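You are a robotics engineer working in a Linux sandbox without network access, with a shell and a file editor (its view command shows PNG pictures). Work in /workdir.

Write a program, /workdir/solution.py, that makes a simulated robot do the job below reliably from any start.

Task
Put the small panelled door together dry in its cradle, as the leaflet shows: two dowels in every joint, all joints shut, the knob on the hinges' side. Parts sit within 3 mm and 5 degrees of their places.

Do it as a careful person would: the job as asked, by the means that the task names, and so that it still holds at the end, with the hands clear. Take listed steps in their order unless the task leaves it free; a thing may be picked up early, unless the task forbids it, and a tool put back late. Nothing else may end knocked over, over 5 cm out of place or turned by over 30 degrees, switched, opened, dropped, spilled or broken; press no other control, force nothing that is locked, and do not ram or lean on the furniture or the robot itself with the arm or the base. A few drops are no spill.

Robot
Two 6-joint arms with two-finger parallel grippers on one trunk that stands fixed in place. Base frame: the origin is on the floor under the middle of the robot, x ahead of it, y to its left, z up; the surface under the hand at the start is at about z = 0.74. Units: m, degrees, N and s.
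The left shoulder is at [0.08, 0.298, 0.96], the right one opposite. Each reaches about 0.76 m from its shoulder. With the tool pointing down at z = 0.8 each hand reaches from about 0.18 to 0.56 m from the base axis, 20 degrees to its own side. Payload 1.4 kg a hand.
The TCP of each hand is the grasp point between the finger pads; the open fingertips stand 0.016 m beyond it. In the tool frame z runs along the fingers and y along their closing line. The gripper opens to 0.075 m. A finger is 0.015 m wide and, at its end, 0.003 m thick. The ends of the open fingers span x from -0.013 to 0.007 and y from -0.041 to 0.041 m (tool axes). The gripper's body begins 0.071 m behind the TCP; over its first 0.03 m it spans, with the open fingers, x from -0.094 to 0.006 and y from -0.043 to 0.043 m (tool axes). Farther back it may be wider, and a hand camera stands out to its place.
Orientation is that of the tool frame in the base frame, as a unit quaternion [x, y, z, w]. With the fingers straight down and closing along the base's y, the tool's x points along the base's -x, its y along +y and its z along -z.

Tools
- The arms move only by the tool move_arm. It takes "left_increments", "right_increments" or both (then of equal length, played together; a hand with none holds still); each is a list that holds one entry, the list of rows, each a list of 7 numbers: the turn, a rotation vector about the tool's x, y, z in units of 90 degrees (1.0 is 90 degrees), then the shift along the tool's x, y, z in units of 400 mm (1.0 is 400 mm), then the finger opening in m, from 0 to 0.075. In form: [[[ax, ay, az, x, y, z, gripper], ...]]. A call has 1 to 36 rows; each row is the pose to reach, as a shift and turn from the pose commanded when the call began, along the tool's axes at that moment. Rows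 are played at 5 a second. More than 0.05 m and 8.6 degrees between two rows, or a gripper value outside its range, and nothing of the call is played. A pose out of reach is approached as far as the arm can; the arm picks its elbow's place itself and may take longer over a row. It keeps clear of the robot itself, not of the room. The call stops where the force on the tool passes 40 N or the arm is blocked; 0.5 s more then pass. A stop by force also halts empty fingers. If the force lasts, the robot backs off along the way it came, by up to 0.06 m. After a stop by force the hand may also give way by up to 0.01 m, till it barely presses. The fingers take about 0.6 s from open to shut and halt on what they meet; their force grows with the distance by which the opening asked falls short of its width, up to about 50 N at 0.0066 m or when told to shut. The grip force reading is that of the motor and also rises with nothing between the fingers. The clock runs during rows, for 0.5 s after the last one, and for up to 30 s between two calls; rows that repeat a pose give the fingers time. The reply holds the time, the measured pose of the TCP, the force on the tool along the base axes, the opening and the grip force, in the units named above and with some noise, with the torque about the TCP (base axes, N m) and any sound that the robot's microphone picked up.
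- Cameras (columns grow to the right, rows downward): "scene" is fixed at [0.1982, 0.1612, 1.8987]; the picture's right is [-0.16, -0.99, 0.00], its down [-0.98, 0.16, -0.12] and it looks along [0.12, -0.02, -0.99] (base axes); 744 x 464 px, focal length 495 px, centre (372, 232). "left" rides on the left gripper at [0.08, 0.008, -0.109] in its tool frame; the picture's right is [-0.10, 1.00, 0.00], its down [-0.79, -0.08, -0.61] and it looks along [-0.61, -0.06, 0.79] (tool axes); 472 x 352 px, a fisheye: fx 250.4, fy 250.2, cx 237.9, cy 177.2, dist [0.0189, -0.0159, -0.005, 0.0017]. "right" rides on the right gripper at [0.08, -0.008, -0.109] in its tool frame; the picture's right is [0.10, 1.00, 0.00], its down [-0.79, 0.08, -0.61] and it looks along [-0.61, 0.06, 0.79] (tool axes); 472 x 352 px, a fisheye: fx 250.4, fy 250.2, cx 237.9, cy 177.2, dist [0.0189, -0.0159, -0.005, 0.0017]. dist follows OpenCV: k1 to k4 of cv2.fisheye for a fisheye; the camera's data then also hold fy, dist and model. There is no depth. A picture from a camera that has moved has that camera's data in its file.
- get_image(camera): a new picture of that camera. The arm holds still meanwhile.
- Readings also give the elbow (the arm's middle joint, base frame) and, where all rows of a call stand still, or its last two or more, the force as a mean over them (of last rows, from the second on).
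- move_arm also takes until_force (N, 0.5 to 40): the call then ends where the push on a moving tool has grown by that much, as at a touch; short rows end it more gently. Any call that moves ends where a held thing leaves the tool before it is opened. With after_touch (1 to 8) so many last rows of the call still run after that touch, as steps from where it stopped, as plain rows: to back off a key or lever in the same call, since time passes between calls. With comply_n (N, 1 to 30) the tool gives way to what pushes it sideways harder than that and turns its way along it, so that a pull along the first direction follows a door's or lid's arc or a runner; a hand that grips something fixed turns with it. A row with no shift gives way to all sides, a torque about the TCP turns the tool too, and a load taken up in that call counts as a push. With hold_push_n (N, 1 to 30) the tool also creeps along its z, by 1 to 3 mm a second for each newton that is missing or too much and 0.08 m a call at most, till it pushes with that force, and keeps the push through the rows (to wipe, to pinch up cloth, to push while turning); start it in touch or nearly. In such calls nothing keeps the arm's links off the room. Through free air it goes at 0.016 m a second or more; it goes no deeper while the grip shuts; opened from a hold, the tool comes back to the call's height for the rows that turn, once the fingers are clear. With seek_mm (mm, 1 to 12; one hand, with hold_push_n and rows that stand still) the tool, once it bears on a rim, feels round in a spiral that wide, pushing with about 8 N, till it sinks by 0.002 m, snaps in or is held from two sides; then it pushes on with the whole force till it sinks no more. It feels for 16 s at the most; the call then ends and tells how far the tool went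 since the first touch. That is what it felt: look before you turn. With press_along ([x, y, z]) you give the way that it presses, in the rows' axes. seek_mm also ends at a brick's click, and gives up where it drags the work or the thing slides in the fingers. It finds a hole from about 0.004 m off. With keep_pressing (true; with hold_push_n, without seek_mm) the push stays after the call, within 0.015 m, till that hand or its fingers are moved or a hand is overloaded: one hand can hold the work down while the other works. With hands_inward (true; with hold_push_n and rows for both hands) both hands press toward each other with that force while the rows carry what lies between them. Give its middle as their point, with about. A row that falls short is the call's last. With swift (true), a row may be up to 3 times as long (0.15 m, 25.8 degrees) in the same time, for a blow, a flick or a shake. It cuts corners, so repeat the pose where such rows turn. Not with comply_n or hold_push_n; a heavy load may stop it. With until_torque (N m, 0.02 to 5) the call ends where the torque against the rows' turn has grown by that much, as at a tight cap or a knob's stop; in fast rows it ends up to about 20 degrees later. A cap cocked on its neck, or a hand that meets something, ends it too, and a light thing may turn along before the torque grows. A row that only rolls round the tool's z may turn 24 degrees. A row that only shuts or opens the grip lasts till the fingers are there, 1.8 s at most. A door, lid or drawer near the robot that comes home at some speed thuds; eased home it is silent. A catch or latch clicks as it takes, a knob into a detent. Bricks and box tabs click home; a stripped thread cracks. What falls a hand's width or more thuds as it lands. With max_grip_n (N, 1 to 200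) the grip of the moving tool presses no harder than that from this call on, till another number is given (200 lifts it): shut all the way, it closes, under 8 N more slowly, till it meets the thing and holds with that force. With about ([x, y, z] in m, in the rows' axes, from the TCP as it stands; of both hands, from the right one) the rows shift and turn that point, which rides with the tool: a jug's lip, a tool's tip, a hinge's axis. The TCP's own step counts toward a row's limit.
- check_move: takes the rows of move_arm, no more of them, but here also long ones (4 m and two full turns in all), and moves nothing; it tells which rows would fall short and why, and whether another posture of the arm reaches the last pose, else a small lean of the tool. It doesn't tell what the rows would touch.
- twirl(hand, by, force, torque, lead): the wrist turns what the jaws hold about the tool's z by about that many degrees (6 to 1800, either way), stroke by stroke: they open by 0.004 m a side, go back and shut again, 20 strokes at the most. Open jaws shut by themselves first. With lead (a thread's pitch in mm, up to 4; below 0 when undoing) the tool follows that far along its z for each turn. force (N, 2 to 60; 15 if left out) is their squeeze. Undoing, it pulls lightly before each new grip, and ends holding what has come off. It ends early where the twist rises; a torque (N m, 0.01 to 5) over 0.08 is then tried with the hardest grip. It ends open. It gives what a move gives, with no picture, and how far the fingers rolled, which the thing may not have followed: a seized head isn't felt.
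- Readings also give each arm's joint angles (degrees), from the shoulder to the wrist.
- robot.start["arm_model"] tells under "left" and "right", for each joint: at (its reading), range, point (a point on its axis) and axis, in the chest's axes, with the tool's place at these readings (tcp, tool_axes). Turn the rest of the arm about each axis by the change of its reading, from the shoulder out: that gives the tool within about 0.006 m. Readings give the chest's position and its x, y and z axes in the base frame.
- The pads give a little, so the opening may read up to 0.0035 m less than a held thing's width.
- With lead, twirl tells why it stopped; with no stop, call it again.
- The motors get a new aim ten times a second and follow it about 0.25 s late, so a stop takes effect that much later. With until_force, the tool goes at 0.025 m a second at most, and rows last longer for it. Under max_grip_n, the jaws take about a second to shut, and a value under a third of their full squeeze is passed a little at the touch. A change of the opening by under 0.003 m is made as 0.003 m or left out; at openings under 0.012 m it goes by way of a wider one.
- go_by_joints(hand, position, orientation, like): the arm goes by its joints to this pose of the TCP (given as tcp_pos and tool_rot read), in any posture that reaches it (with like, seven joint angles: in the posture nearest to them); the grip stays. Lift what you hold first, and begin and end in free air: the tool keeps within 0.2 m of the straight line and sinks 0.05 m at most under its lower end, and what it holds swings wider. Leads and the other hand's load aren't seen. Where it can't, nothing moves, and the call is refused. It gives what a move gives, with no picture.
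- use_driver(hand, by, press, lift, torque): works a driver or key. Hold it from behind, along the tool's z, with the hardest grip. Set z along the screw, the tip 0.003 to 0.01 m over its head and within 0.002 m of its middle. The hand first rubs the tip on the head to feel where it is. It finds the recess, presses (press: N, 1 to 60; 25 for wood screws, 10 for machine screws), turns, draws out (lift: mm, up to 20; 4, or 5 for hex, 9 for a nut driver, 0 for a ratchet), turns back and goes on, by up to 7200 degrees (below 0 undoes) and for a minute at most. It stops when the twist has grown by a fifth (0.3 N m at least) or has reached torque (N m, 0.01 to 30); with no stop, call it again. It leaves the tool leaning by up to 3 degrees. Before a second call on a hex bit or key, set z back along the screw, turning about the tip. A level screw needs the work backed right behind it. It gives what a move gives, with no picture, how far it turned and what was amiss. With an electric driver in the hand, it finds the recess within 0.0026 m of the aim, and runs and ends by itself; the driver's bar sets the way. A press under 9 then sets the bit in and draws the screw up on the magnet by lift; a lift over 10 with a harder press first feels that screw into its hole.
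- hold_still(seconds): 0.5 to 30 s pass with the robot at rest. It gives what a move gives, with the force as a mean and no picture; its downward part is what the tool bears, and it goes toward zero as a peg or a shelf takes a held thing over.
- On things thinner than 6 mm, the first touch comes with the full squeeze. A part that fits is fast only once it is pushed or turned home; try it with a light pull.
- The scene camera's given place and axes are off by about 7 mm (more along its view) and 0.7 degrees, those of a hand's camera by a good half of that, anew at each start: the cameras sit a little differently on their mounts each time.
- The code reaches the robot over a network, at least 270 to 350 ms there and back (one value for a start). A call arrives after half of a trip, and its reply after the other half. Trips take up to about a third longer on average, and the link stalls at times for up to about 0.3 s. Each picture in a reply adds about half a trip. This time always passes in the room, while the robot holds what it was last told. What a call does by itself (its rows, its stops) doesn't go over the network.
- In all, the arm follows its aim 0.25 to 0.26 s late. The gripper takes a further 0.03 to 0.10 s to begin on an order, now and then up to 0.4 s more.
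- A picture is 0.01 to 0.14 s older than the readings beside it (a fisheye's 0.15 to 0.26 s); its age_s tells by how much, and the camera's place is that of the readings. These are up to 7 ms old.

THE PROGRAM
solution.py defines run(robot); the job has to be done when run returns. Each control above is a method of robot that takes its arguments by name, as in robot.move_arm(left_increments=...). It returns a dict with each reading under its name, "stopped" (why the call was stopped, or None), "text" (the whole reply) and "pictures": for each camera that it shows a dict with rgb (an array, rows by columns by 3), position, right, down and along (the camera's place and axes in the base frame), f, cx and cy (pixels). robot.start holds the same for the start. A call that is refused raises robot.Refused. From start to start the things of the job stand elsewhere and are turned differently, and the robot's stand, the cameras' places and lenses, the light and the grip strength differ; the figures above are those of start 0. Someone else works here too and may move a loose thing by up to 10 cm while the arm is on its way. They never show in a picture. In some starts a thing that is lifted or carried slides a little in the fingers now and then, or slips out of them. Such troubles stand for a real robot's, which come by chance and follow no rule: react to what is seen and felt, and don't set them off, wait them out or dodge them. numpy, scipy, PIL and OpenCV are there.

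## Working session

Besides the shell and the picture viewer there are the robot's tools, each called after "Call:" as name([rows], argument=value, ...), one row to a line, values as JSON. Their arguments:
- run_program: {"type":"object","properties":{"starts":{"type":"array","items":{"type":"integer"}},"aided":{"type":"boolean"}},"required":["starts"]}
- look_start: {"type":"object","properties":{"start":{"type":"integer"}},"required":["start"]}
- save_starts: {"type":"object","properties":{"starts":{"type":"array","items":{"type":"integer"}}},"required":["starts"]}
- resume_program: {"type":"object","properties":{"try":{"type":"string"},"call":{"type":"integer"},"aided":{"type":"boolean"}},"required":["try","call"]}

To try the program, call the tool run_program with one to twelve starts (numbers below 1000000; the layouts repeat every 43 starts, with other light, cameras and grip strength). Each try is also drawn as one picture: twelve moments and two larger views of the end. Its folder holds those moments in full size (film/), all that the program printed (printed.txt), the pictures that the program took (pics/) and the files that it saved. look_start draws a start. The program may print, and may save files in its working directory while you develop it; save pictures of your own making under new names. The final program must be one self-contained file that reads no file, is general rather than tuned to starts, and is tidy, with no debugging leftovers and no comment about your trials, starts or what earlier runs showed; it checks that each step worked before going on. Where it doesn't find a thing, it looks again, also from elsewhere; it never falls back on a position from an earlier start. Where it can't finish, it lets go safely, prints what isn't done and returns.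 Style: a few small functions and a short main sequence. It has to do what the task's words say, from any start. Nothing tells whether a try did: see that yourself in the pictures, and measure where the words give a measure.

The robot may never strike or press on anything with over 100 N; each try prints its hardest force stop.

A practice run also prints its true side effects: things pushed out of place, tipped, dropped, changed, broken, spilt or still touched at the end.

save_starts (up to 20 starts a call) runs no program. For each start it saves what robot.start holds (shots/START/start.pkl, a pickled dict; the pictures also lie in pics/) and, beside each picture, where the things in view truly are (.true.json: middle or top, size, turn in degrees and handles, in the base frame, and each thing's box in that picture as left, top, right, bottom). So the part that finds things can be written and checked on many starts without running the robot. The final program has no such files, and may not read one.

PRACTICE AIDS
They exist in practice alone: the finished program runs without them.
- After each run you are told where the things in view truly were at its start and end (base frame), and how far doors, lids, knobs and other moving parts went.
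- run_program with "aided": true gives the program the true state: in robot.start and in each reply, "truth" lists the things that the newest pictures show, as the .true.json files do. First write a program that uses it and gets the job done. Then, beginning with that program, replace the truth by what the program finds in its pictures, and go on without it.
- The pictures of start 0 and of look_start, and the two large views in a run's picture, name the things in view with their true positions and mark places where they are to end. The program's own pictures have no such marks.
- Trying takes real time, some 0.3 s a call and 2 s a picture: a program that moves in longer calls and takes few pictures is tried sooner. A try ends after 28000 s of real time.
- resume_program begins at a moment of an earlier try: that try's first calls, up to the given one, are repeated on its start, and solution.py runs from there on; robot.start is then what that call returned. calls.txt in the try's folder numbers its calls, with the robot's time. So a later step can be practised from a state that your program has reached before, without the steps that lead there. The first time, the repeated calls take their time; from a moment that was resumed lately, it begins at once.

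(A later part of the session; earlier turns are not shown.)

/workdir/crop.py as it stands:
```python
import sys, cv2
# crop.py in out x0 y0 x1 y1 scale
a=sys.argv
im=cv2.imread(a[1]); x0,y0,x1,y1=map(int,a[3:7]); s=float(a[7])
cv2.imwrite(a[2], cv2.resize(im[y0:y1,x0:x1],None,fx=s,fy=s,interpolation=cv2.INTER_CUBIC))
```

```bash
cd /workdir; python3 - <<'EOF'
import json,pickle,glob
for s in list(range(43)):
    th={}
    for c in ('scene','left','right'):
        for t in json.load(open(f'shots/{s}/pics/000_{c}.true.json'))['things']:
            th[(t['name'],tuple(t['centre']))]=t
    for t in th.values():
        if t['tilt'] or ('dowel' in t['name'] and t['foot_top_z'][0]!=0.74) or 'hinge' in t['name']: print(s,t)
EOF
python3 - <<'EOF'
import cv2, numpy as np
for k,ids in enumerate([(16,18,21,23),(28,31,32,42)]):
    ims=[cv2.imread(f'shots/{i}/pics/000_scene.png') for i in ids]
    g=np.vstack([np.hstack(ims[r*2:r*2+2]) for r in range(2)])
    cv2.imwrite(f'v/g{k}.png',g)
EOF
```

```text
2 {'name': 'plywood door panel', 'centre': [0.266, 0.314, 0.806], 'size': [0.086, 0.005, 0.12], 'yaw': -108.0, 'tilt': 2, 'foot_top_z': [0.746, 0.866], 'box': [512, 164, 520, 183]}
2 {'name': 'fluted dowel', 'centre': [0.366, -0.327, 0.76], 'size': [0.01, 0.01, 0.04], 'yaw': 165.0, 'tilt': 25, 'foot_top_z': [0.739, 0.781], 'box': [219, 98, 229, 121]}
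3 {'name': 'fluted dowel', 'centre': [0.543, -0.346, 0.769], 'size': [0.01, 0.01, 0.04], 'yaw': 34.0, 'tilt': 0, 'foot_top_z': [0.749, 0.789]}
8 {'name': 'fluted dowel', 'centre': [0.364, 0.001, 0.766], 'size': [0.01, 0.01, 0.04], 'yaw': -163.0, 'tilt': 0, 'foot_top_z': [0.746, 0.786], 'box': [406, 147, 417, 160]}
12 {'name': 'fluted dowel', 'centre': [0.479, 0.211, 0.766], 'size': [0.01, 0.01, 0.04], 'yaw': 101.0, 'tilt': 0, 'foot_top_z': [0.746, 0.786], 'box': [449, 191, 460, 202]}
13 {'name': 'hinge stile', 'centre': [0.495, 0.07, 0.762], 'size': [0.3, 0.024, 0.045], 'yaw': -90.0, 'tilt': 0, 'foot_top_z': [0.74, 0.785], 'box': [345, 174, 451, 210]}
16 {'name': 'fluted dowel', 'centre': [0.439, 0.146, 0.748], 'size': [0.01, 0.01, 0.04], 'yaw': -87.0, 'tilt': 100, 'foot_top_z': [0.739, 0.758], 'box': [466, 174, 475, 189]}
18 {'name': 'fluted dowel', 'centre': [0.555, -0.009, 0.745], 'size': [0.01, 0.01, 0.04], 'yaw': 89.0, 'tilt': 90, 'foot_top_z': [0.738, 0.752], 'box': [399, 234, 406, 241]}
18 {'name': 'fluted dowel', 'centre': [0.557, -0.343, 0.76], 'size': [0.01, 0.01, 0.04], 'yaw': 26.0, 'tilt': 26, 'foot_top_z': [0.739, 0.78], 'box': [291, 226, 297, 244]}
21 {'name': 'fluted dowel', 'centre': [0.486, -0.193, 0.745], 'size': [0.01, 0.01, 0.04], 'yaw': -72.0, 'tilt': 90, 'foot_top_z': [0.738, 0.752], 'box': [203, 162, 215, 178]}
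23 {'name': 'fluted dowel', 'centre': [0.513, -0.079, 0.755], 'size': [0.01, 0.01, 0.04], 'yaw': 119.0, 'tilt': 52, 'foot_top_z': [0.738, 0.772], 'box': [226, 199, 246, 212]}
23 {'name': 'fluted dowel', 'centre': [0.459, -0.001, 0.766], 'size': [0.01, 0.01, 0.04], 'yaw': -113.0, 'tilt': 0, 'foot_top_z': [0.746, 0.786], 'box': [280, 184, 287, 202]}
25 {'name': 'fluted dowel', 'centre': [0.478, -0.051, 0.766], 'size': [0.01, 0.01, 0.04], 'yaw': -18.0, 'tilt': 0, 'foot_top_z': [0.746, 0.786], 'box': [420, 192, 428, 201]}
26 {'name': 'fluted dowel', 'centre': [0.584, 0.057, 0.766], 'size': [0.01, 0.01, 0.04], 'yaw': 147.0, 'tilt': 0, 'foot_top_z': [0.746, 0.786]}
26 {'name': 'fluted dowel', 'centre': [0.511, 0.046, 0.766], 'size': [0.01, 0.01, 0.04], 'yaw': 170.0, 'tilt': 0, 'foot_top_z': [0.746, 0.786]}
27 {'name': 'fluted dowel', 'centre': [0.531, 0.104, 0.766], 'size': [0.01, 0.01, 0.04], 'yaw': -157.0, 'tilt': 0, 'foot_top_z': [0.746, 0.786], 'box': [430, 213, 440, 224]}
28 {'name': 'fluted dowel', 'centre': [0.464, 0.156, 0.766], 'size': [0.01, 0.01, 0.04], 'yaw': 144.0, 'tilt': 0, 'foot_top_z': [0.746, 0.786], 'box': [366, 169, 379, 187]}
29 {'name': 'fluted dowel', 'centre': [0.412, -0.047, 0.766], 'size': [0.01, 0.01, 0.04], 'yaw': 54.0, 'tilt': 0, 'foot_top_z': [0.746, 0.786], 'box': [263, 158, 269, 176]}
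31 {'name': 'fluted dowel', 'centre': [0.385, 0.2, 0.745], 'size': [0.01, 0.01, 0.04], 'yaw': 97.0, 'tilt': 90, 'foot_top_z': [0.739, 0.751], 'box': [462, 136, 474, 156]}
31 {'name': 'fluted dowel', 'centre': [0.407, 0.001, 0.766], 'size': [0.01, 0.01, 0.04], 'yaw': -37.0, 'tilt': 0, 'foot_top_z': [0.746, 0.786], 'box': [401, 144, 415, 161]}
32 {'name': 'fluted dowel', 'centre': [0.482, -0.202, 0.745], 'size': [0.01, 0.01, 0.04], 'yaw': -89.0, 'tilt': 90, 'foot_top_z': [0.74, 0.75], 'box': [367, 209, 378, 222]}
35 {'name': 'fluted dowel', 'centre': [0.427, 0.003, 0.766], 'size': [0.01, 0.01, 0.04], 'yaw': 3.0, 'tilt': 0, 'foot_top_z': [0.746, 0.786], 'box': [383, 175, 395, 188]}
39 {'name': 'plywood door panel', 'centre': [0.256, 0.407, 0.806], 'size': [0.086, 0.005, 0.12], 'yaw': -92.0, 'tilt': 3, 'foot_top_z': [0.746, 0.866]}
39 {'name': 'plywood door panel', 'centre': [0.252, 0.287, 0.806], 'size': [0.086, 0.005, 0.12], 'yaw': -92.0, 'tilt': 3, 'foot_top_z': [0.746, 0.866], 'box': [499, 109, 517, 130]}
40 {'name': 'fluted dowel', 'centre': [0.465, -0.121, 0.766], 'size': [0.01, 0.01, 0.04], 'yaw': -100.0, 'tilt': 0, 'foot_top_z': [0.746, 0.786]}
42 {'name': 'fluted dowel', 'centre': [0.427, -0.055, 0.766], 'size': [0.01, 0.01, 0.04], 'yaw': 117.0, 'tilt': 0, 'foot_top_z': [0.746, 0.786], 'box': [355, 169, 368, 183]}
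42 {'name': 'fluted dowel', 'centre': [0.514, -0.013, 0.745], 'size': [0.01, 0.01, 0.04], 'yaw': -83.0, 'tilt': 90, 'foot_top_z': [0.739, 0.751], 'box': [352, 195, 360, 210]}
42 {'name': 'fluted dowel', 'centre': [0.461, -0.016, 0.745], 'size': [0.01, 0.01, 0.04], 'yaw': -86.0, 'tilt': 90, 'foot_top_z': [0.738, 0.752], 'box': [359, 180, 370, 193]}
```

View /workdir/v/g1.png

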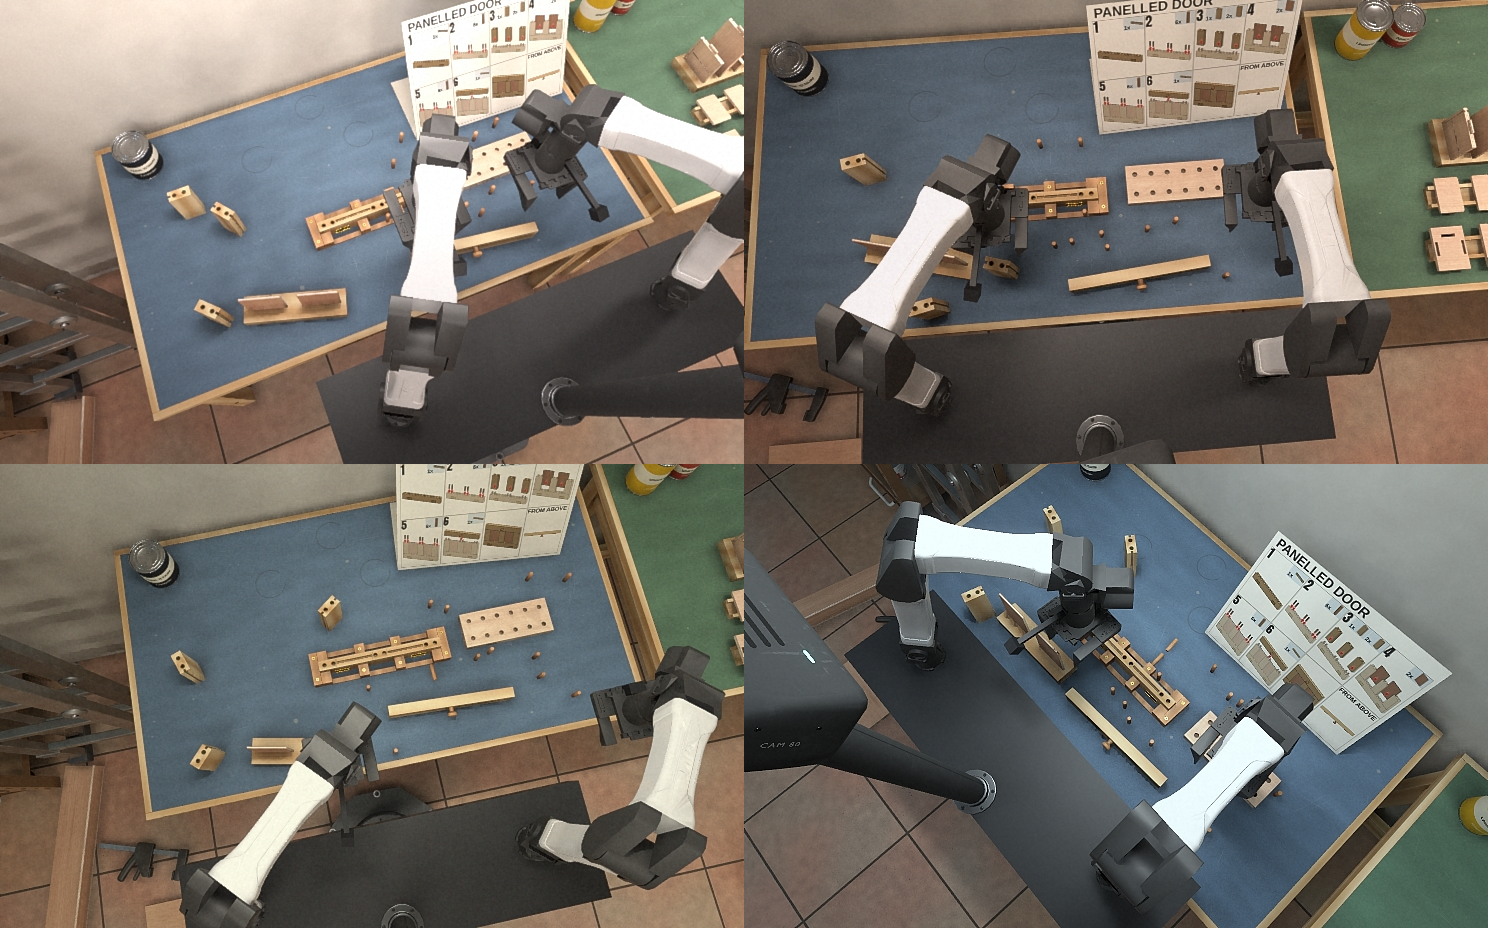

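```bash
cd /workdir
cat > solution.py <<'EOF'
import numpy as np, pickle
from scipy.spatial.transform import Rotation as Rot

class Arm:
    def __init__(s, robot, side):
        s.robot=robot; s.side=side
        s.r=robot.start
        s.p=np.array(s.r[side+'_tcp_pos']); s.R=Rot.from_quat(s.r[side+'_tool_rot']); s.g=0.075
    def go(s,p,R=None,g=None,step=0.03,**kw):
        R=s.R if R is None else R
        g=s.g if g is None else g
        d=s.R.inv().apply(np.array(p)-s.p); w=(s.R.inv()*R).as_rotvec()
        n=int(max(1,np.ceil(np.linalg.norm(d)/step),np.ceil(np.degrees(np.linalg.norm(w))/7)))
        rows=[list(w*k/n/(np.pi/2))+list(d*k/n/0.4)+[g] for k in range(1,n+1)]
        rows.append(rows[-1])
        s.r=s.robot.move_arm(**{s.side+'_increments':[rows]},**kw)
        s.p=np.array(p,float); s.R=R; s.g=g
        print('cmd',s.p.round(4),'read',s.r[s.side+'_tcp_pos'],np.degrees((Rot.from_quat(s.r[s.side+'_tool_rot'])*R.inv()).as_rotvec()).round(2),s.r[s.side+'_wrist_force'],s.r['stopped'],list(s.r['pictures']) if 'pictures' in s.r else None, s.r['time'])
        return s.r
def down(yaw=0,pitch=0):
    return Rot.from_euler('z',yaw,degrees=True)*Rot.from_euler('y',180+pitch,degrees=True)
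def run(robot):
    print([a for a in dir(robot) if not a.startswith('_')])
    print(robot.start['truth'])
    L=Arm(robot,'left'); R=Arm(robot,'right')
    r=L.go([0.30,0.55,1.0],down())
    print(r['text']); print(r.keys())
    r=robot.get_image(camera='scene'); print(r['text']); print(r.keys())
    for p in ([0.45,0.2,0.95],[0.45,0.2,0.87],[0.45,0.2,0.83],[0.47,0.1,0.83],[0.47,0.1,0.92],[0.374,0.313,0.92]):
        L.go(p,down())
        r=robot.get_image(camera='left')
    print(r['truth'])
    L.go([0.374,0.313,0.92],down(),g=0.01)
    robot.get_image(camera='left')
    L.go([0.34,0.5,0.94],down(),g=0.04)
    robot.get_image(camera='left')
    R.go([0.335,-0.05,0.88],down())
    robot.get_image(camera='right')
    R.go([0.42,0.0,0.82],down(),g=0.03)
    robot.get_image(camera='right')
    R.go([0.42,0.0,0.90],down(),g=0.0)
    robot.get_image(camera='right')
    robot.get_image(camera='scene')
EOF
```

```text
(no output)
```

Call:
run_program(starts=[0], aided=true)

```text
start 0: the program ran to its end; ended at 34 s after 25 calls; force stops 0; side effects: none; picture: runs/005_start0/film.png
truly, at the start (base frame, m): knob stile middle [0.335, -0.048, 0.762], turned -89.0 degrees; end rail middle [0.374, 0.313, 0.795], turned -98.0 degrees; twin-grooved rail middle [0.335, 0.171, 0.795], turned 97.0 degrees; end rail middle [0.413, 0.66, 0.795], turned -166.0 degrees; plywood door panel middle [0.315, 0.563, 0.806], turned -69.0 degrees; plywood door panel middle [0.357, 0.45, 0.806], turned -69.0 degrees; fluted dowel middle [0.255, 0.01, 0.76], turned 90.0 degrees; fluted dowel middle [0.267, 0.124, 0.76], turned 43.0 degrees; fluted dowel middle [0.36, 0.123, 0.76], turned -177.0 degrees; fluted dowel middle [0.588, -0.182, 0.76], turned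 179.0 degrees; fluted dowel middle [0.458, -0.045, 0.76], turned 120.0 degrees; fluted dowel middle [0.395, 0.084, 0.76], turned -167.0 degrees; fluted dowel middle [0.375, 0.195, 0.76], turned -150.0 degrees; fluted dowel middle [0.265, 0.047, 0.76], turned 160.0 degrees; fluted dowel middle [0.42, 0.004, 0.76], turned 122.0 degrees; fluted dowel middle [0.32, -0.271, 0.76], turned -129.0 degrees
truly, at the end (base frame, m): knob stile middle [0.335, -0.048, 0.762], turned -89.0 degrees; end rail middle [0.374, 0.313, 0.795], turned -98.0 degrees; twin-grooved rail middle [0.335, 0.171, 0.795], turned 97.0 degrees; end rail middle [0.413, 0.66, 0.795], turned -166.0 degrees; plywood door panel middle [0.315, 0.563, 0.806], turned -69.0 degrees; plywood door panel middle [0.357, 0.45, 0.806], turned -69.0 degrees; fluted dowel middle [0.255, 0.01, 0.76], turned 90.0 degrees; fluted dowel middle [0.267, 0.124, 0.76], turned 43.0 degrees; fluted dowel middle [0.36, 0.123, 0.76], turned -177.0 degrees; fluted dowel middle [0.588, -0.182, 0.76], turned 179.0 degrees; fluted dowel middle [0.458, -0.045, 0.76], turned 120.0 degrees; fluted dowel middle [0.395, 0.084, 0.76], turned -167.0 degrees; fluted dowel middle [0.375, 0.195, 0.76], turned -150.0 degrees; fluted dowel middle [0.265, 0.047, 0.76], turned 160.0 degrees; fluted dowel middle [0.42, 0.004, 0.76], turned 122.0 degrees; fluted dowel middle [0.32, -0.271, 0.76], turned -129.0 degrees
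: [0.74, 0.85]}, {'name': 'twin-grooved rail', 'centre': [0.335, 0.171, 0.795], 'size': [0.05, 0.024, 0.11], 'yaw': 97.0, 'tilt': 0, 'foot_top_z': [0.74, 0.85]}, {'name': 'end rail', 'centre': [0.413, 0.66, 0.795], 'size': [0.05, 0.024, 0.11], 'yaw': -166.0, 'tilt': 0, 'foot_top_z': [0.74, 0.85]}, {'name': 'plywood door panel', 'centre': [0.315, 0.563, 0.806], 'size': [0.086, 0.005, 0.12], 'yaw': -69.0, 'tilt': 0, 'foot_top_z': [0.746, 0.866]}, {'name': 'plywood door panel', 'centre': [0.357, 0.45, 0.806], 'size': [0.086, 0.005, 0.12], 'yaw': -69.0, 'tilt': 0, 'foot_top_z': [0.746, 0.866]}, {'name': 'fluted dowel', 'centre': [0.255, 0.01, 0.76], 'size': [0.01, 0.01, 0.04], 'yaw': 90.0, 'tilt': 0, 'foot_top_z': [0.74, 0.78]}, {'name': 'fluted dowel', 'centre': [0.267, 0.124, 0.76], 'size': [0.01, 0.01, 0.04], 'yaw': 43.0, 'tilt': 0, 'foot_top_z': [0.74, 0.78]}, {'name': 'fluted dowel', 'centre': [0.36, 0.123, 0.76], 'size': [0.01, 0.01, 0.04], 'yaw': -177.0, 'tilt': 0, 'foot_top_z': [0.74, 0.78]}, {'name': 'fluted dowel', 'centre': [0.588, -0.182, 0.76], 'size': [0.01, 0.01, 0.04], 'yaw': 179.0, 'tilt': 0, 'foot_top_z': [0.74, 0.78]}, {'name': 'fluted dowel', 'centre': [0.458, -0.045, 0.76], 'size': [0.01, 0.01, 0.04], 'yaw': 120.0, 'tilt': 0, 'foot_top_z': [0.74, 0.78]}, {'name': 'fluted dowel', 'centre': [0.395, 0.084, 0.76], 'size': [0.01, 0.01, 0.04], 'yaw': -167.0, 'tilt': 0, 'foot_top_z': [0.74, 0.78]}, {'name': 'fluted dowel', 'centre': [0.375, 0.195, 0.76], 'size': [0.01, 0.01, 0.04], 'yaw': -150.0, 'tilt': 0, 'foot_top_z': [0.74, 0.78]}, {'name': 'fluted dowel', 'centre': [0.265, 0.047, 0.76], 'size': [0.01, 0.01, 0.04], 'yaw': 160.0, 'tilt': 0, 'foot_top_z': [0.74, 0.78]}, {'name': 'fluted dowel', 'centre': [0.42, 0.004, 0.76], 'size': [0.01, 0.01, 0.04], 'yaw':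 122.0, 'tilt': 0, 'foot_top_z': [0.74, 0.78]}, {'name': 'fluted dowel', 'centre': [0.32, -0.271, 0.76], 'size': [0.01, 0.01, 0.04], 'yaw': -129.0, 'tilt': 0, 'foot_top_z': [0.74, 0.78]}]
cmd [0.374 0.313 0.92 ] read [0.3726, 0.3158, 0.9064] [0.23 0.34 0.11] [-3.2, -0.2, -1.2] None [] 21.2
cmd [0.34 0.5  0.94] read [0.34, 0.5009, 0.9302] [ 0.92 -0.46  0.23] [-1.1, -0.4, -0.4] None [] 24.1
cmd [ 0.335 -0.05   0.88 ] read [0.3349, -0.0508, 0.8809] [ 0.34  0.11 -0.23] [3.1, 2.5, 0.2] None [] 28.0
cmd [0.42 0.   0.82] read [0.418, 0.0011, 0.8238] [ 0.34 -0.23 -0.11] [-2.2, -2.1, -0.6] None [] 30.4
cmd [0.42 0.   0.9 ] read [0.4194, -0.0, 0.8935] [ 0.34 -0.34 -0.11] [4.8, 3.9, 1.2] None [] 32.5
```

```bash
cd /workdir; ls runs/005_start0 runs/005_start0/*/; cut -c1-400 runs/005_start0/printed.txt | head -80; cat runs/005_start0/calls.txt | cut -c1-200
```

```text
runs/005_start0:
calls.txt
film
film.png
pics
printed.txt
solution.py

runs/005_start0/film/:
00_0s.png
01_3s.png
02_3s.png
03_9s.png
04_16s.png
05_16s.png
06_21s.png
07_21s.png
08_28s.png
09_33s.png
10_33s.png
11_34s.png

runs/005_start0/pics/:
000_left.json
000_left.png
000_right.json
000_right.png
000_scene.json
000_scene.png
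002_scene.json
002_scene.png
004_left.json
004_left.png
007_left.json
007_left.png
009_left.json
009_left.png
011_left.json
011_left.png
014_left.json
014_left.png
016_left.json
016_left.png
019_left.json
019_left.png
021_left.json
021_left.png
024_right.json
024_right.png
026_right.json
026_right.png
028_right.json
028_right.png
029_scene.json
029_scene.png
['Refused', 'start']
[{'name': 'knob stile', 'centre': [0.335, -0.048, 0.762], 'size': [0.3, 0.046, 0.045], 'yaw': -89.0, 'tilt': 0, 'foot_top_z': [0.74, 0.785]}, {'name': 'end rail', 'centre': [0.374, 0.313, 0.795], 'size': [0.05, 0.024, 0.11], 'yaw': -98.0, 'tilt': 0, 'foot_top_z': [0.74, 0.85]}, {'name': 'twin-grooved rail', 'centre': [0.335, 0.171, 0.795], 'size': [0.05, 0.024, 0.11], 'yaw': 97.0, 'tilt': 0, 'foot
cmd [0.3  0.55 1.  ] read [0.301, 0.5511, 1.0007] [0.92 0.   0.34] [-2.1, -1.5, -2.2] None [] 3.0
time: 3.0
left_tcp_pos: [0.301, 0.5511, 1.0007]
left_tool_rot: [-0.003, 1.0, 0.008, 0.0]
left_wrist_force: [-2.1, -1.5, -2.2]
left_torque: [0.09, -0.01, 0.03]
left_opening: 0.075
left_grasp_force: 0.0
left_joint angles: [-41.1, 24.3, 0.0, 70.2, 84.9, 90.7, -40.8]
left_elbow: [0.157, 0.385, 1.2011]
right_tcp_pos: [0.3138, -0.3565, 0.9683]
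right_tool_rot: [0.0, 1.0, -0.004, -0.003]
right_wrist_force: [0.1, -0.8, -0.5]
right_torque: [0.03, -0.02, 0.02]
right_opening: 0.075
right_grasp_force: 0.1
right_joint angles: [-10.5, 7.1, 0.0, 99.7, 73.5, 90.5, -10.4]
right_elbow: [0.112, -0.31, 1.2221]
left joints allow a turn about the tool's z of: [70.0, -170.0]
chest position: [0.0, 0.0, 0.9601]
chest axes: [[1.0, 0.0, 0.0], [0.0, 1.0, 0.0], [0.0, 0.0, 1.0]]
dict_keys(['stopped', 'text', 'time', 'left_tcp_pos', 'left_tool_rot', 'left_wrist_force', 'left_torque', 'left_opening', 'left_grasp_force', 'left_joint angles', 'left_elbow', 'right_tcp_pos', 'right_tool_rot', 'right_wrist_force', 'right_torque', 'right_opening', 'right_grasp_force', 'right_joint angles', 'right_elbow', "left joints allow a turn about the tool's z of", 'chest position', 'chest a
taken
dict_keys(['stopped', 'text', 'taken', 'truth', 'pictures'])
cmd [0.45 0.2  0.95] read [0.4503, 0.1997, 0.9511] [-0.23 -0.46 -0.  ] [-2.3, 0.7, -1.6] None [] 7.1
cmd [0.45 0.2  0.87] read [0.4491, 0.1996, 0.8728] [-0.23 -0.23 -0.  ] [-1.6, 0.2, 0.6] None [] 9.3
cmd [0.45 0.2  0.83] read [0.4497, 0.1989, 0.8332] [-0.23 -0.34 -0.  ] [0.6, 0.1, 0.0] None [] 11.3
cmd [0.47 0.1  0.83] read [0.4729, 0.098, 0.8339] [-0.46 -0.46 -0.  ] [-2.3, 1.1, -0.9] None [] 13.7
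cmd [0.47 0.1  0.92] read [0.4727, 0.0987, 0.9085] [-0.92 -1.38 -0.11] [3.9, -2.0, 0.3] None [] 15.9
cmd [0.374 0.313 0.92 ] read [0.3731, 0.3152, 0.9066] [0.23 0.23 0.11] [0.4, 0.3, 0.1] None [] 19.0
[{'name': 'knob stile', 'centre': [0.335, -0.048, 0.762], 'size': [0.3, 0.046, 0.045], 'yaw': -89.0, 'tilt': 0, 'foot_top_z': [0.74, 0.785]}, {'name': 'end rail', 'centre': [0.374, 0.313, 0.795], 'size': [0.05, 0.024, 0.11], 'yaw': -98.0, 'tilt': 0, 'foot_top_z': [0.74, 0.85]}, {'name': 'twin-grooved rail', 'centre': [0.335, 0.171, 0.795], 'size': [0.05, 0.024, 0.11], 'yaw': 97.0, 'tilt': 0, 'foot
cmd [0.374 0.313 0.92 ] read [0.3726, 0.3158, 0.9064] [0.23 0.34 0.11] [-3.2, -0.2, -1.2] None [] 21.2
cmd [0.34 0.5  0.94] read [0.34, 0.5009, 0.9302] [ 0.92 -0.46  0.23] [-1.1, -0.4, -0.4] None [] 24.1
cmd [ 0.335 -0.05   0.88 ] read [0.3349, -0.0508, 0.8809] [ 0.34  0.11 -0.23] [3.1, 2.5, 0.2] None [] 28.0
cmd [0.42 0.   0.82] read [0.418, 0.0011, 0.8238] [ 0.34 -0.23 -0.11] [-2.2, -2.1, -0.6] None [] 30.4
cmd [0.42 0.   0.9 ] read [0.4194, -0.0, 0.8935] [ 0.34 -0.34 -0.11] [4.8, 3.9, 1.2] None [] 32.5
1 3.0 s move_arm
2 3.3 s get_image
3 7.1 s move_arm
4 7.5 s get_image
5 9.3 s move_arm
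6 9.7 s get_image
7 11.3 s move_arm
8 11.7 s get_image
9 13.7 s move_arm
10 14.1 s get_image
11 15.9 s move_arm
12 16.2 s get_image
13 19.0 s move_arm
14 19.4 s get_image
15 21.2 s move_arm
16 21.5 s get_image
17 24.1 s move_arm
18 24.5 s get_image
19 28.0 s move_arm
20 28.4 s get_image
21 30.4 s move_arm
22 30.9 s get_image
23 32.5 s move_arm
24 32.9 s get_image
25 33.4 s get_image
```

```bash
cd /workdir; cat > mont.py <<'EOF'
import sys, cv2, numpy as np
# mont.py out cols scale files...
a=sys.argv; cols=int(a[2]); s=float(a[3])
ims=[]
for f in a[4:]:
    im=cv2.imread(f)
    im=cv2.resize(im,None,fx=s,fy=s,interpolation=cv2.INTER_CUBIC if s>=1 else cv2.INTER_AREA)
    cv2.putText(im,f.split('/')[-1][:-4],(5,14),0,0.5,(0,255,255),1); ims.append(im)
H=max(i.shape[0] for i in ims); W=max(i.shape[1] for i in ims)
ims=[cv2.copyMakeBorder(i,0,H-i.shape[0],0,W-i.shape[1],0) for i in ims]
while len(ims)%cols: ims.append(ims[0]*0)
cv2.imwrite(a[1],np.vstack([np.hstack(ims[i:i+cols]) for i in range(0,len(ims),cols)]))
EOF
P=runs/005_start0/pics; python3 mont.py v/a.png 2 1.7 $P/007_left.png $P/009_left.png $P/011_left.png $P/014_left.png; python3 mont.py v/b.png 2 1.7 $P/019_left.png $P/021_left.png $P/026_right.png $P/028_right.png;  python3 crop.py $P/029_scene.png v/c.png 100 80 560 310 3
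```

```text
(no output)
```

View /workdir/v/a.png

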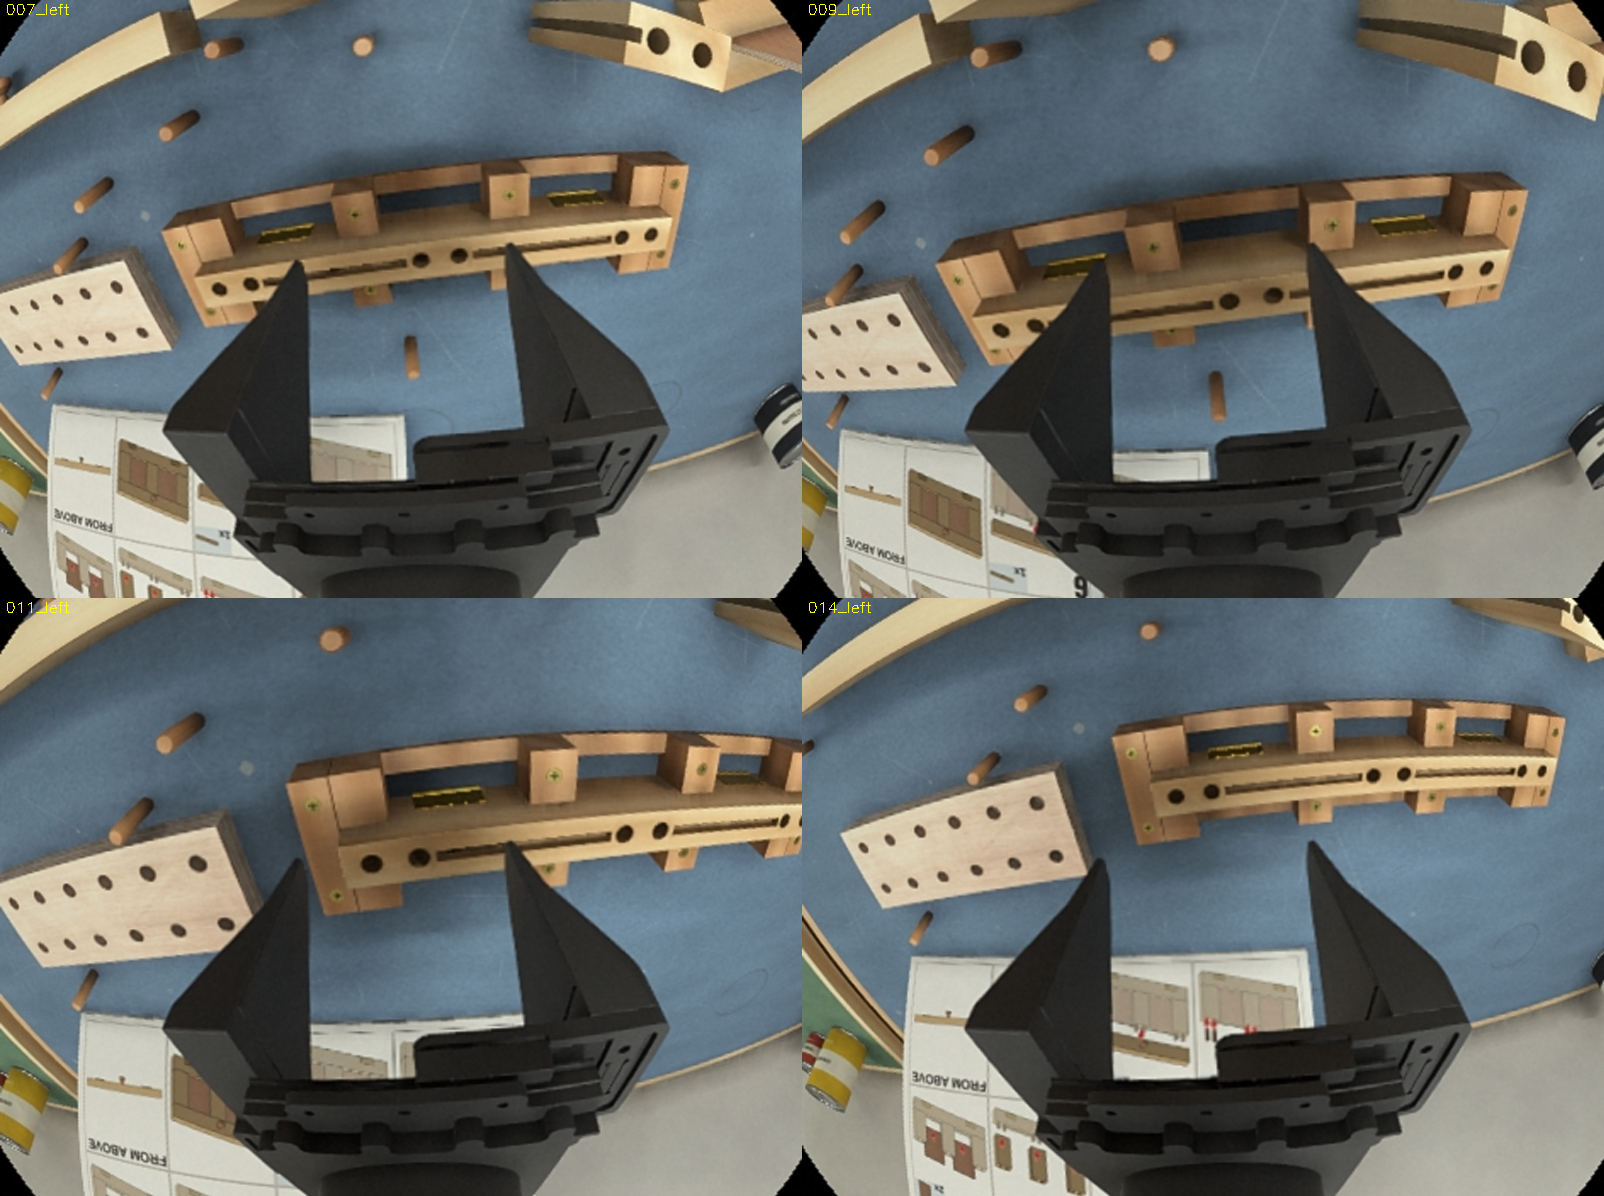

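View /workdir/v/b.png

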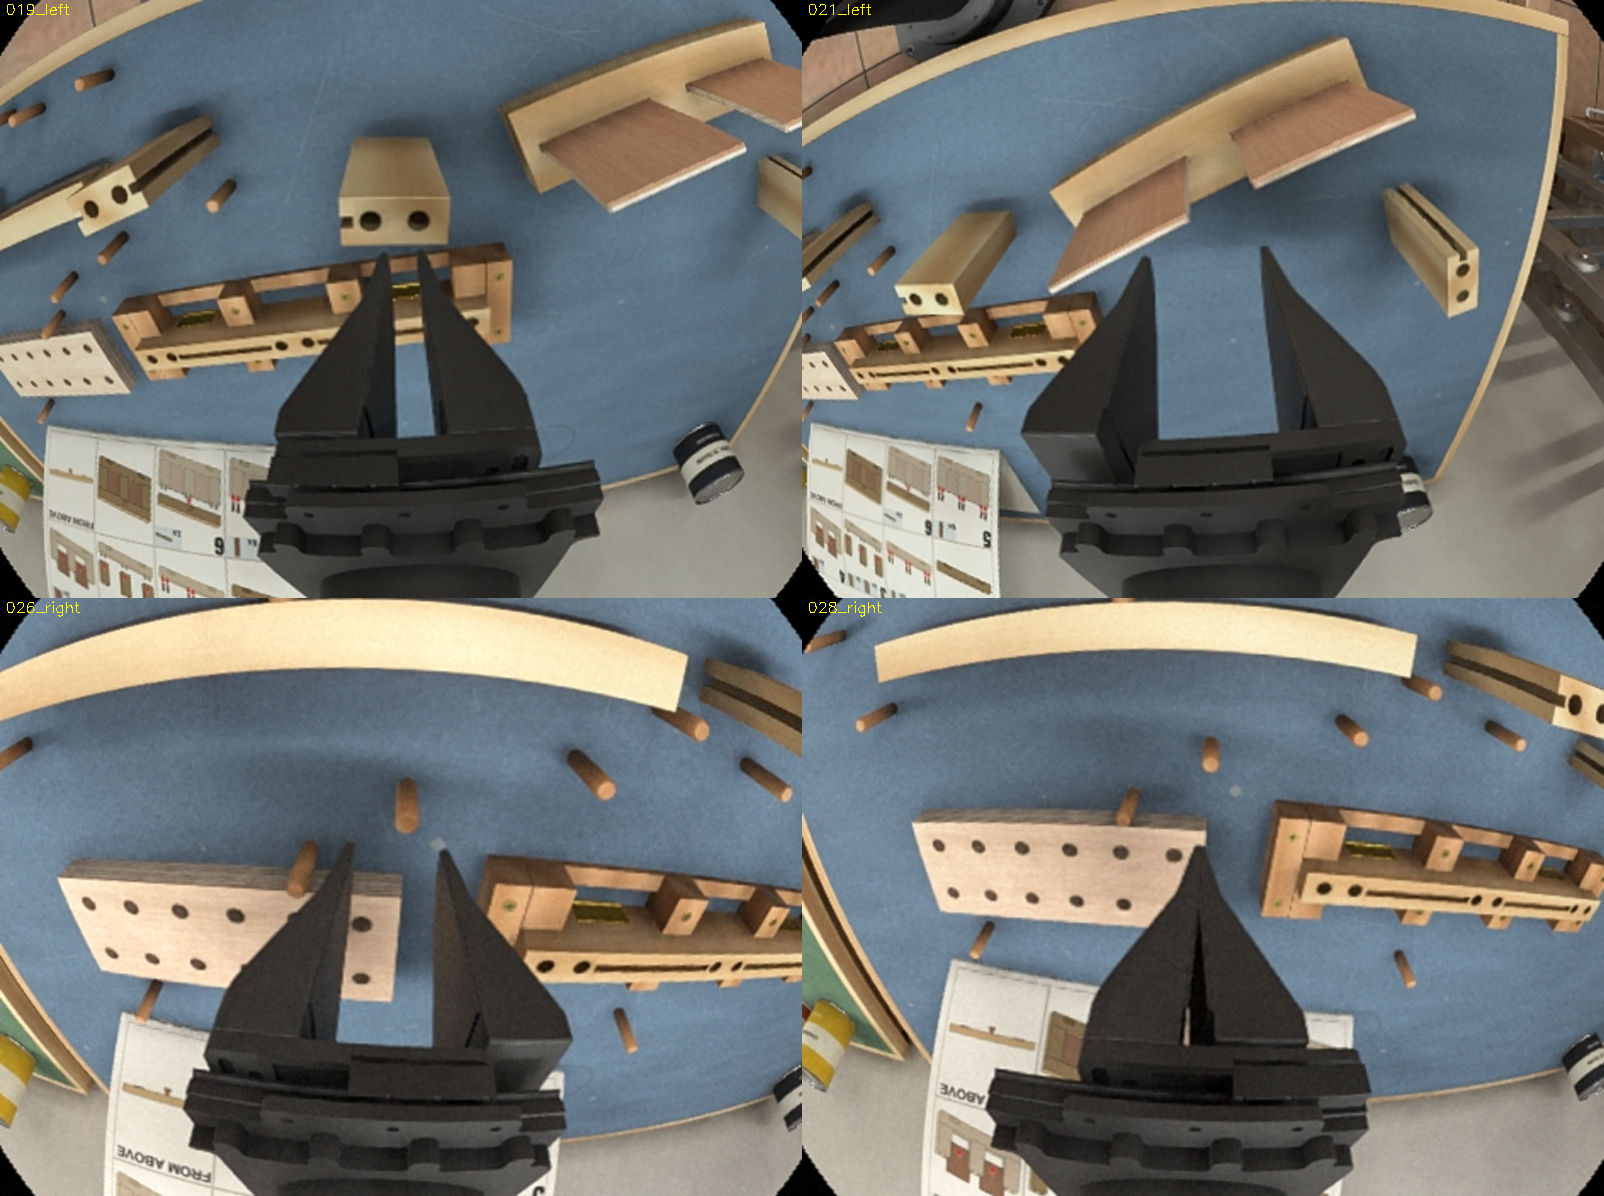

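```bash
cd /workdir; cat > kin0.py <<'EOF'
import pickle, numpy as np
from scipy.spatial.transform import Rotation as Rot
np.set_printoptions(precision=4,suppress=True,linewidth=160)
def zero(m):
    at=np.radians(m['at']); P=np.array(m['point']); A=np.array(m['axis']); idx=[0,1,3,4,5,6]
    ref=np.radians([0,0,0,90,90,90,0])
    R=np.eye(3); t=np.zeros(3); out=[]
    for i in idx:
        a=A[i]/np.linalg.norm(A[i]); 
        out.append(np.r_[R@P[i]+t,R@a])
        Ri=Rot.from_rotvec(a*(ref[i]-at[i])).as_matrix()
        t=t+R@(P[i]-Ri@P[i]); R=R@Ri
    out.append(np.r_[R@np.array(m['tcp'])+t,Rot.from_matrix(R@np.array(m['tool_axes']).T@np.diag([-1,1,-1])).as_rotvec()])
    return np.array(out)
for side in ('left','right'):
    Z=[]; 
    for s in range(43):
        d=pickle.load(open(f'shots/{s}/start.pkl','rb'))
        Z.append(zero(d['arm_model'][side]))
    Z=np.array(Z); print(side); print(Z.mean(0).round(5)); print(Z.std(0).max())
for s in range(12):
    d=pickle.load(open(f'shots/{s}/start.pkl','rb'))
    o=[]
    for side in ('left','right'):
        p=d['pictures'][side]; R=Rot.from_quat(d[side+'_tool_rot'])
        o+=[R.inv().apply(p['position']-np.array(d[side+'_tcp_pos'])),R.inv().apply(p['along']),p['f'],p['cx'],p['cy']]
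    p=d['pictures']['scene']
    print(s,*o,d['chest position'],p['position'],p['f'])
EOF
python3 kin0.py
```

```text
left
[[ 0.06    0.3    -0.0409  0.      0.     -1.    ]
 [ 0.08    0.3    -0.      0.      1.      0.    ]
 [ 0.08    0.3     0.264   0.      1.      0.    ]
 [ 0.325   0.3     0.324   0.      1.      0.    ]
 [ 0.3645  0.3     0.25    1.      0.      0.    ]
 [ 0.325   0.3     0.2147 -0.      0.      1.    ]
 [ 0.281   0.3     0.0837 -0.     -0.      0.    ]]
7.722780242425272e-05
right
[[ 0.06   -0.3    -0.0409  0.      0.      1.    ]
 [ 0.08   -0.3    -0.     -0.      1.      0.    ]
 [ 0.08   -0.3     0.264  -0.      1.      0.    ]
 [ 0.325  -0.3     0.324  -0.      1.      0.    ]
 [ 0.3645 -0.3     0.25   -1.     -0.      0.    ]
 [ 0.325  -0.3     0.2147 -0.     -0.     -1.    ]
 [ 0.281  -0.3     0.0837 -0.      0.      0.    ]]
0.00010013575958007235
0 [ 0.0797  0.0082 -0.1093] [-0.6085 -0.0579  0.7914] 250.4 237.9 177.2 [ 0.0805 -0.0079 -0.1102] [-0.6076  0.0618  0.7918] 250.4 237.9 177.2 [0.0, 0.0, 0.9601] [0.1982 0.1612 1.8987] 495.1
1 [ 0.0804  0.0078 -0.1091] [-0.6098 -0.061   0.7902] 250.4 237.9 177.2 [ 0.0792 -0.0081 -0.1098] [-0.6105  0.0601  0.7896] 250.4 237.9 177.2 [-0.0, -0.0001, 0.9599] [ 0.1585 -0.1231  1.8905] 503.7
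2 [ 0.0801  0.0081 -0.1091] [-0.6097 -0.0584  0.7904] 250.4 237.9 177.2 [ 0.0804 -0.0083 -0.1096] [-0.6102  0.0595  0.79  ] 250.4 237.9 177.2 [0.0, -0.0001, 0.96] [ 0.0604 -0.195   1.8706] 541.1
3 [ 0.0801  0.0077 -0.1091] [-0.609  -0.0614  0.7909] 250.4 237.9 177.2 [ 0.0795 -0.0072 -0.1097] [-0.6091  0.06    0.7907] 250.4 237.9 177.2 [-0.0, -0.0, 0.9601] [0.2286 0.2354 1.8239] 414.6
4 [ 0.0796  0.0075 -0.1092] [-0.6089 -0.0607  0.791 ] 250.4 237.9 177.2 [ 0.0803 -0.0076 -0.1097] [-0.6087  0.06    0.7911] 250.4 237.9 177.2 [-0.0001, 0.0, 0.96] [-0.0739  0.4389  2.1255] 621.4
5 [ 0.0803  0.0075 -0.1091] [-0.609  -0.0609  0.7909] 250.4 237.9 177.2 [ 0.0795 -0.008  -0.1097] [-0.6078  0.0615  0.7917] 250.4 237.9 177.2 [-0.0, -0.0001, 0.9601] [ 0.1923 -0.1217  1.8467] 570.6
6 [ 0.0802  0.0081 -0.1091] [-0.6089 -0.0598  0.791 ] 250.4 237.9 177.2 [ 0.0799 -0.0082 -0.1098] [-0.6083  0.0599  0.7914] 250.4 237.9 177.2 [0.0, 0.0002, 0.9599] [0.0354 0.2592 1.8544] 465.3
7 [ 0.0808  0.0079 -0.1093] [-0.609  -0.0582  0.7911] 250.4 237.9 177.2 [ 0.0798 -0.0084 -0.1097] [-0.6092  0.0603  0.7907] 250.4 237.9 177.2 [0.0, -0.0, 0.96] [-0.0304 -0.0498  2.1637] 637.4
8 [ 0.0797  0.0074 -0.109 ] [-0.6099 -0.0591  0.7903] 250.4 237.9 177.2 [ 0.08   -0.0069 -0.1099] [-0.6091  0.0588  0.7908] 250.4 237.9 177.2 [0.0001, -0.0001, 0.9599] [ 0.1215 -0.0159  1.8725] 505.3
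9 [ 0.0805  0.0079 -0.1086] [-0.61   -0.0599  0.7902] 250.4 237.9 177.2 [ 0.0798 -0.0081 -0.1098] [-0.6094  0.0591  0.7907] 250.4 237.9 177.2 [0.0001, -0.0, 0.9602] [0.0565 0.1449 2.2662] 637.4
10 [ 0.0823  0.0078 -0.1075] [-0.6087 -0.0577  0.7913] 250.4 237.9 177.2 [ 0.0794 -0.008  -0.1099] [-0.6082  0.059   0.7915] 250.4 237.9 177.2 [-0.0001, 0.0, 0.96] [-0.096   0.218   2.1572] 637.4
11 [ 0.0802  0.0073 -0.109 ] [-0.6084 -0.0597  0.7913] 250.4 237.9 177.2 [ 0.0799 -0.007  -0.1097] [-0.609   0.0583  0.7911] 250.4 237.9 177.2 [0.0, -0.0001, 0.96] [0.0321 0.0637 2.1905] 637.4
```

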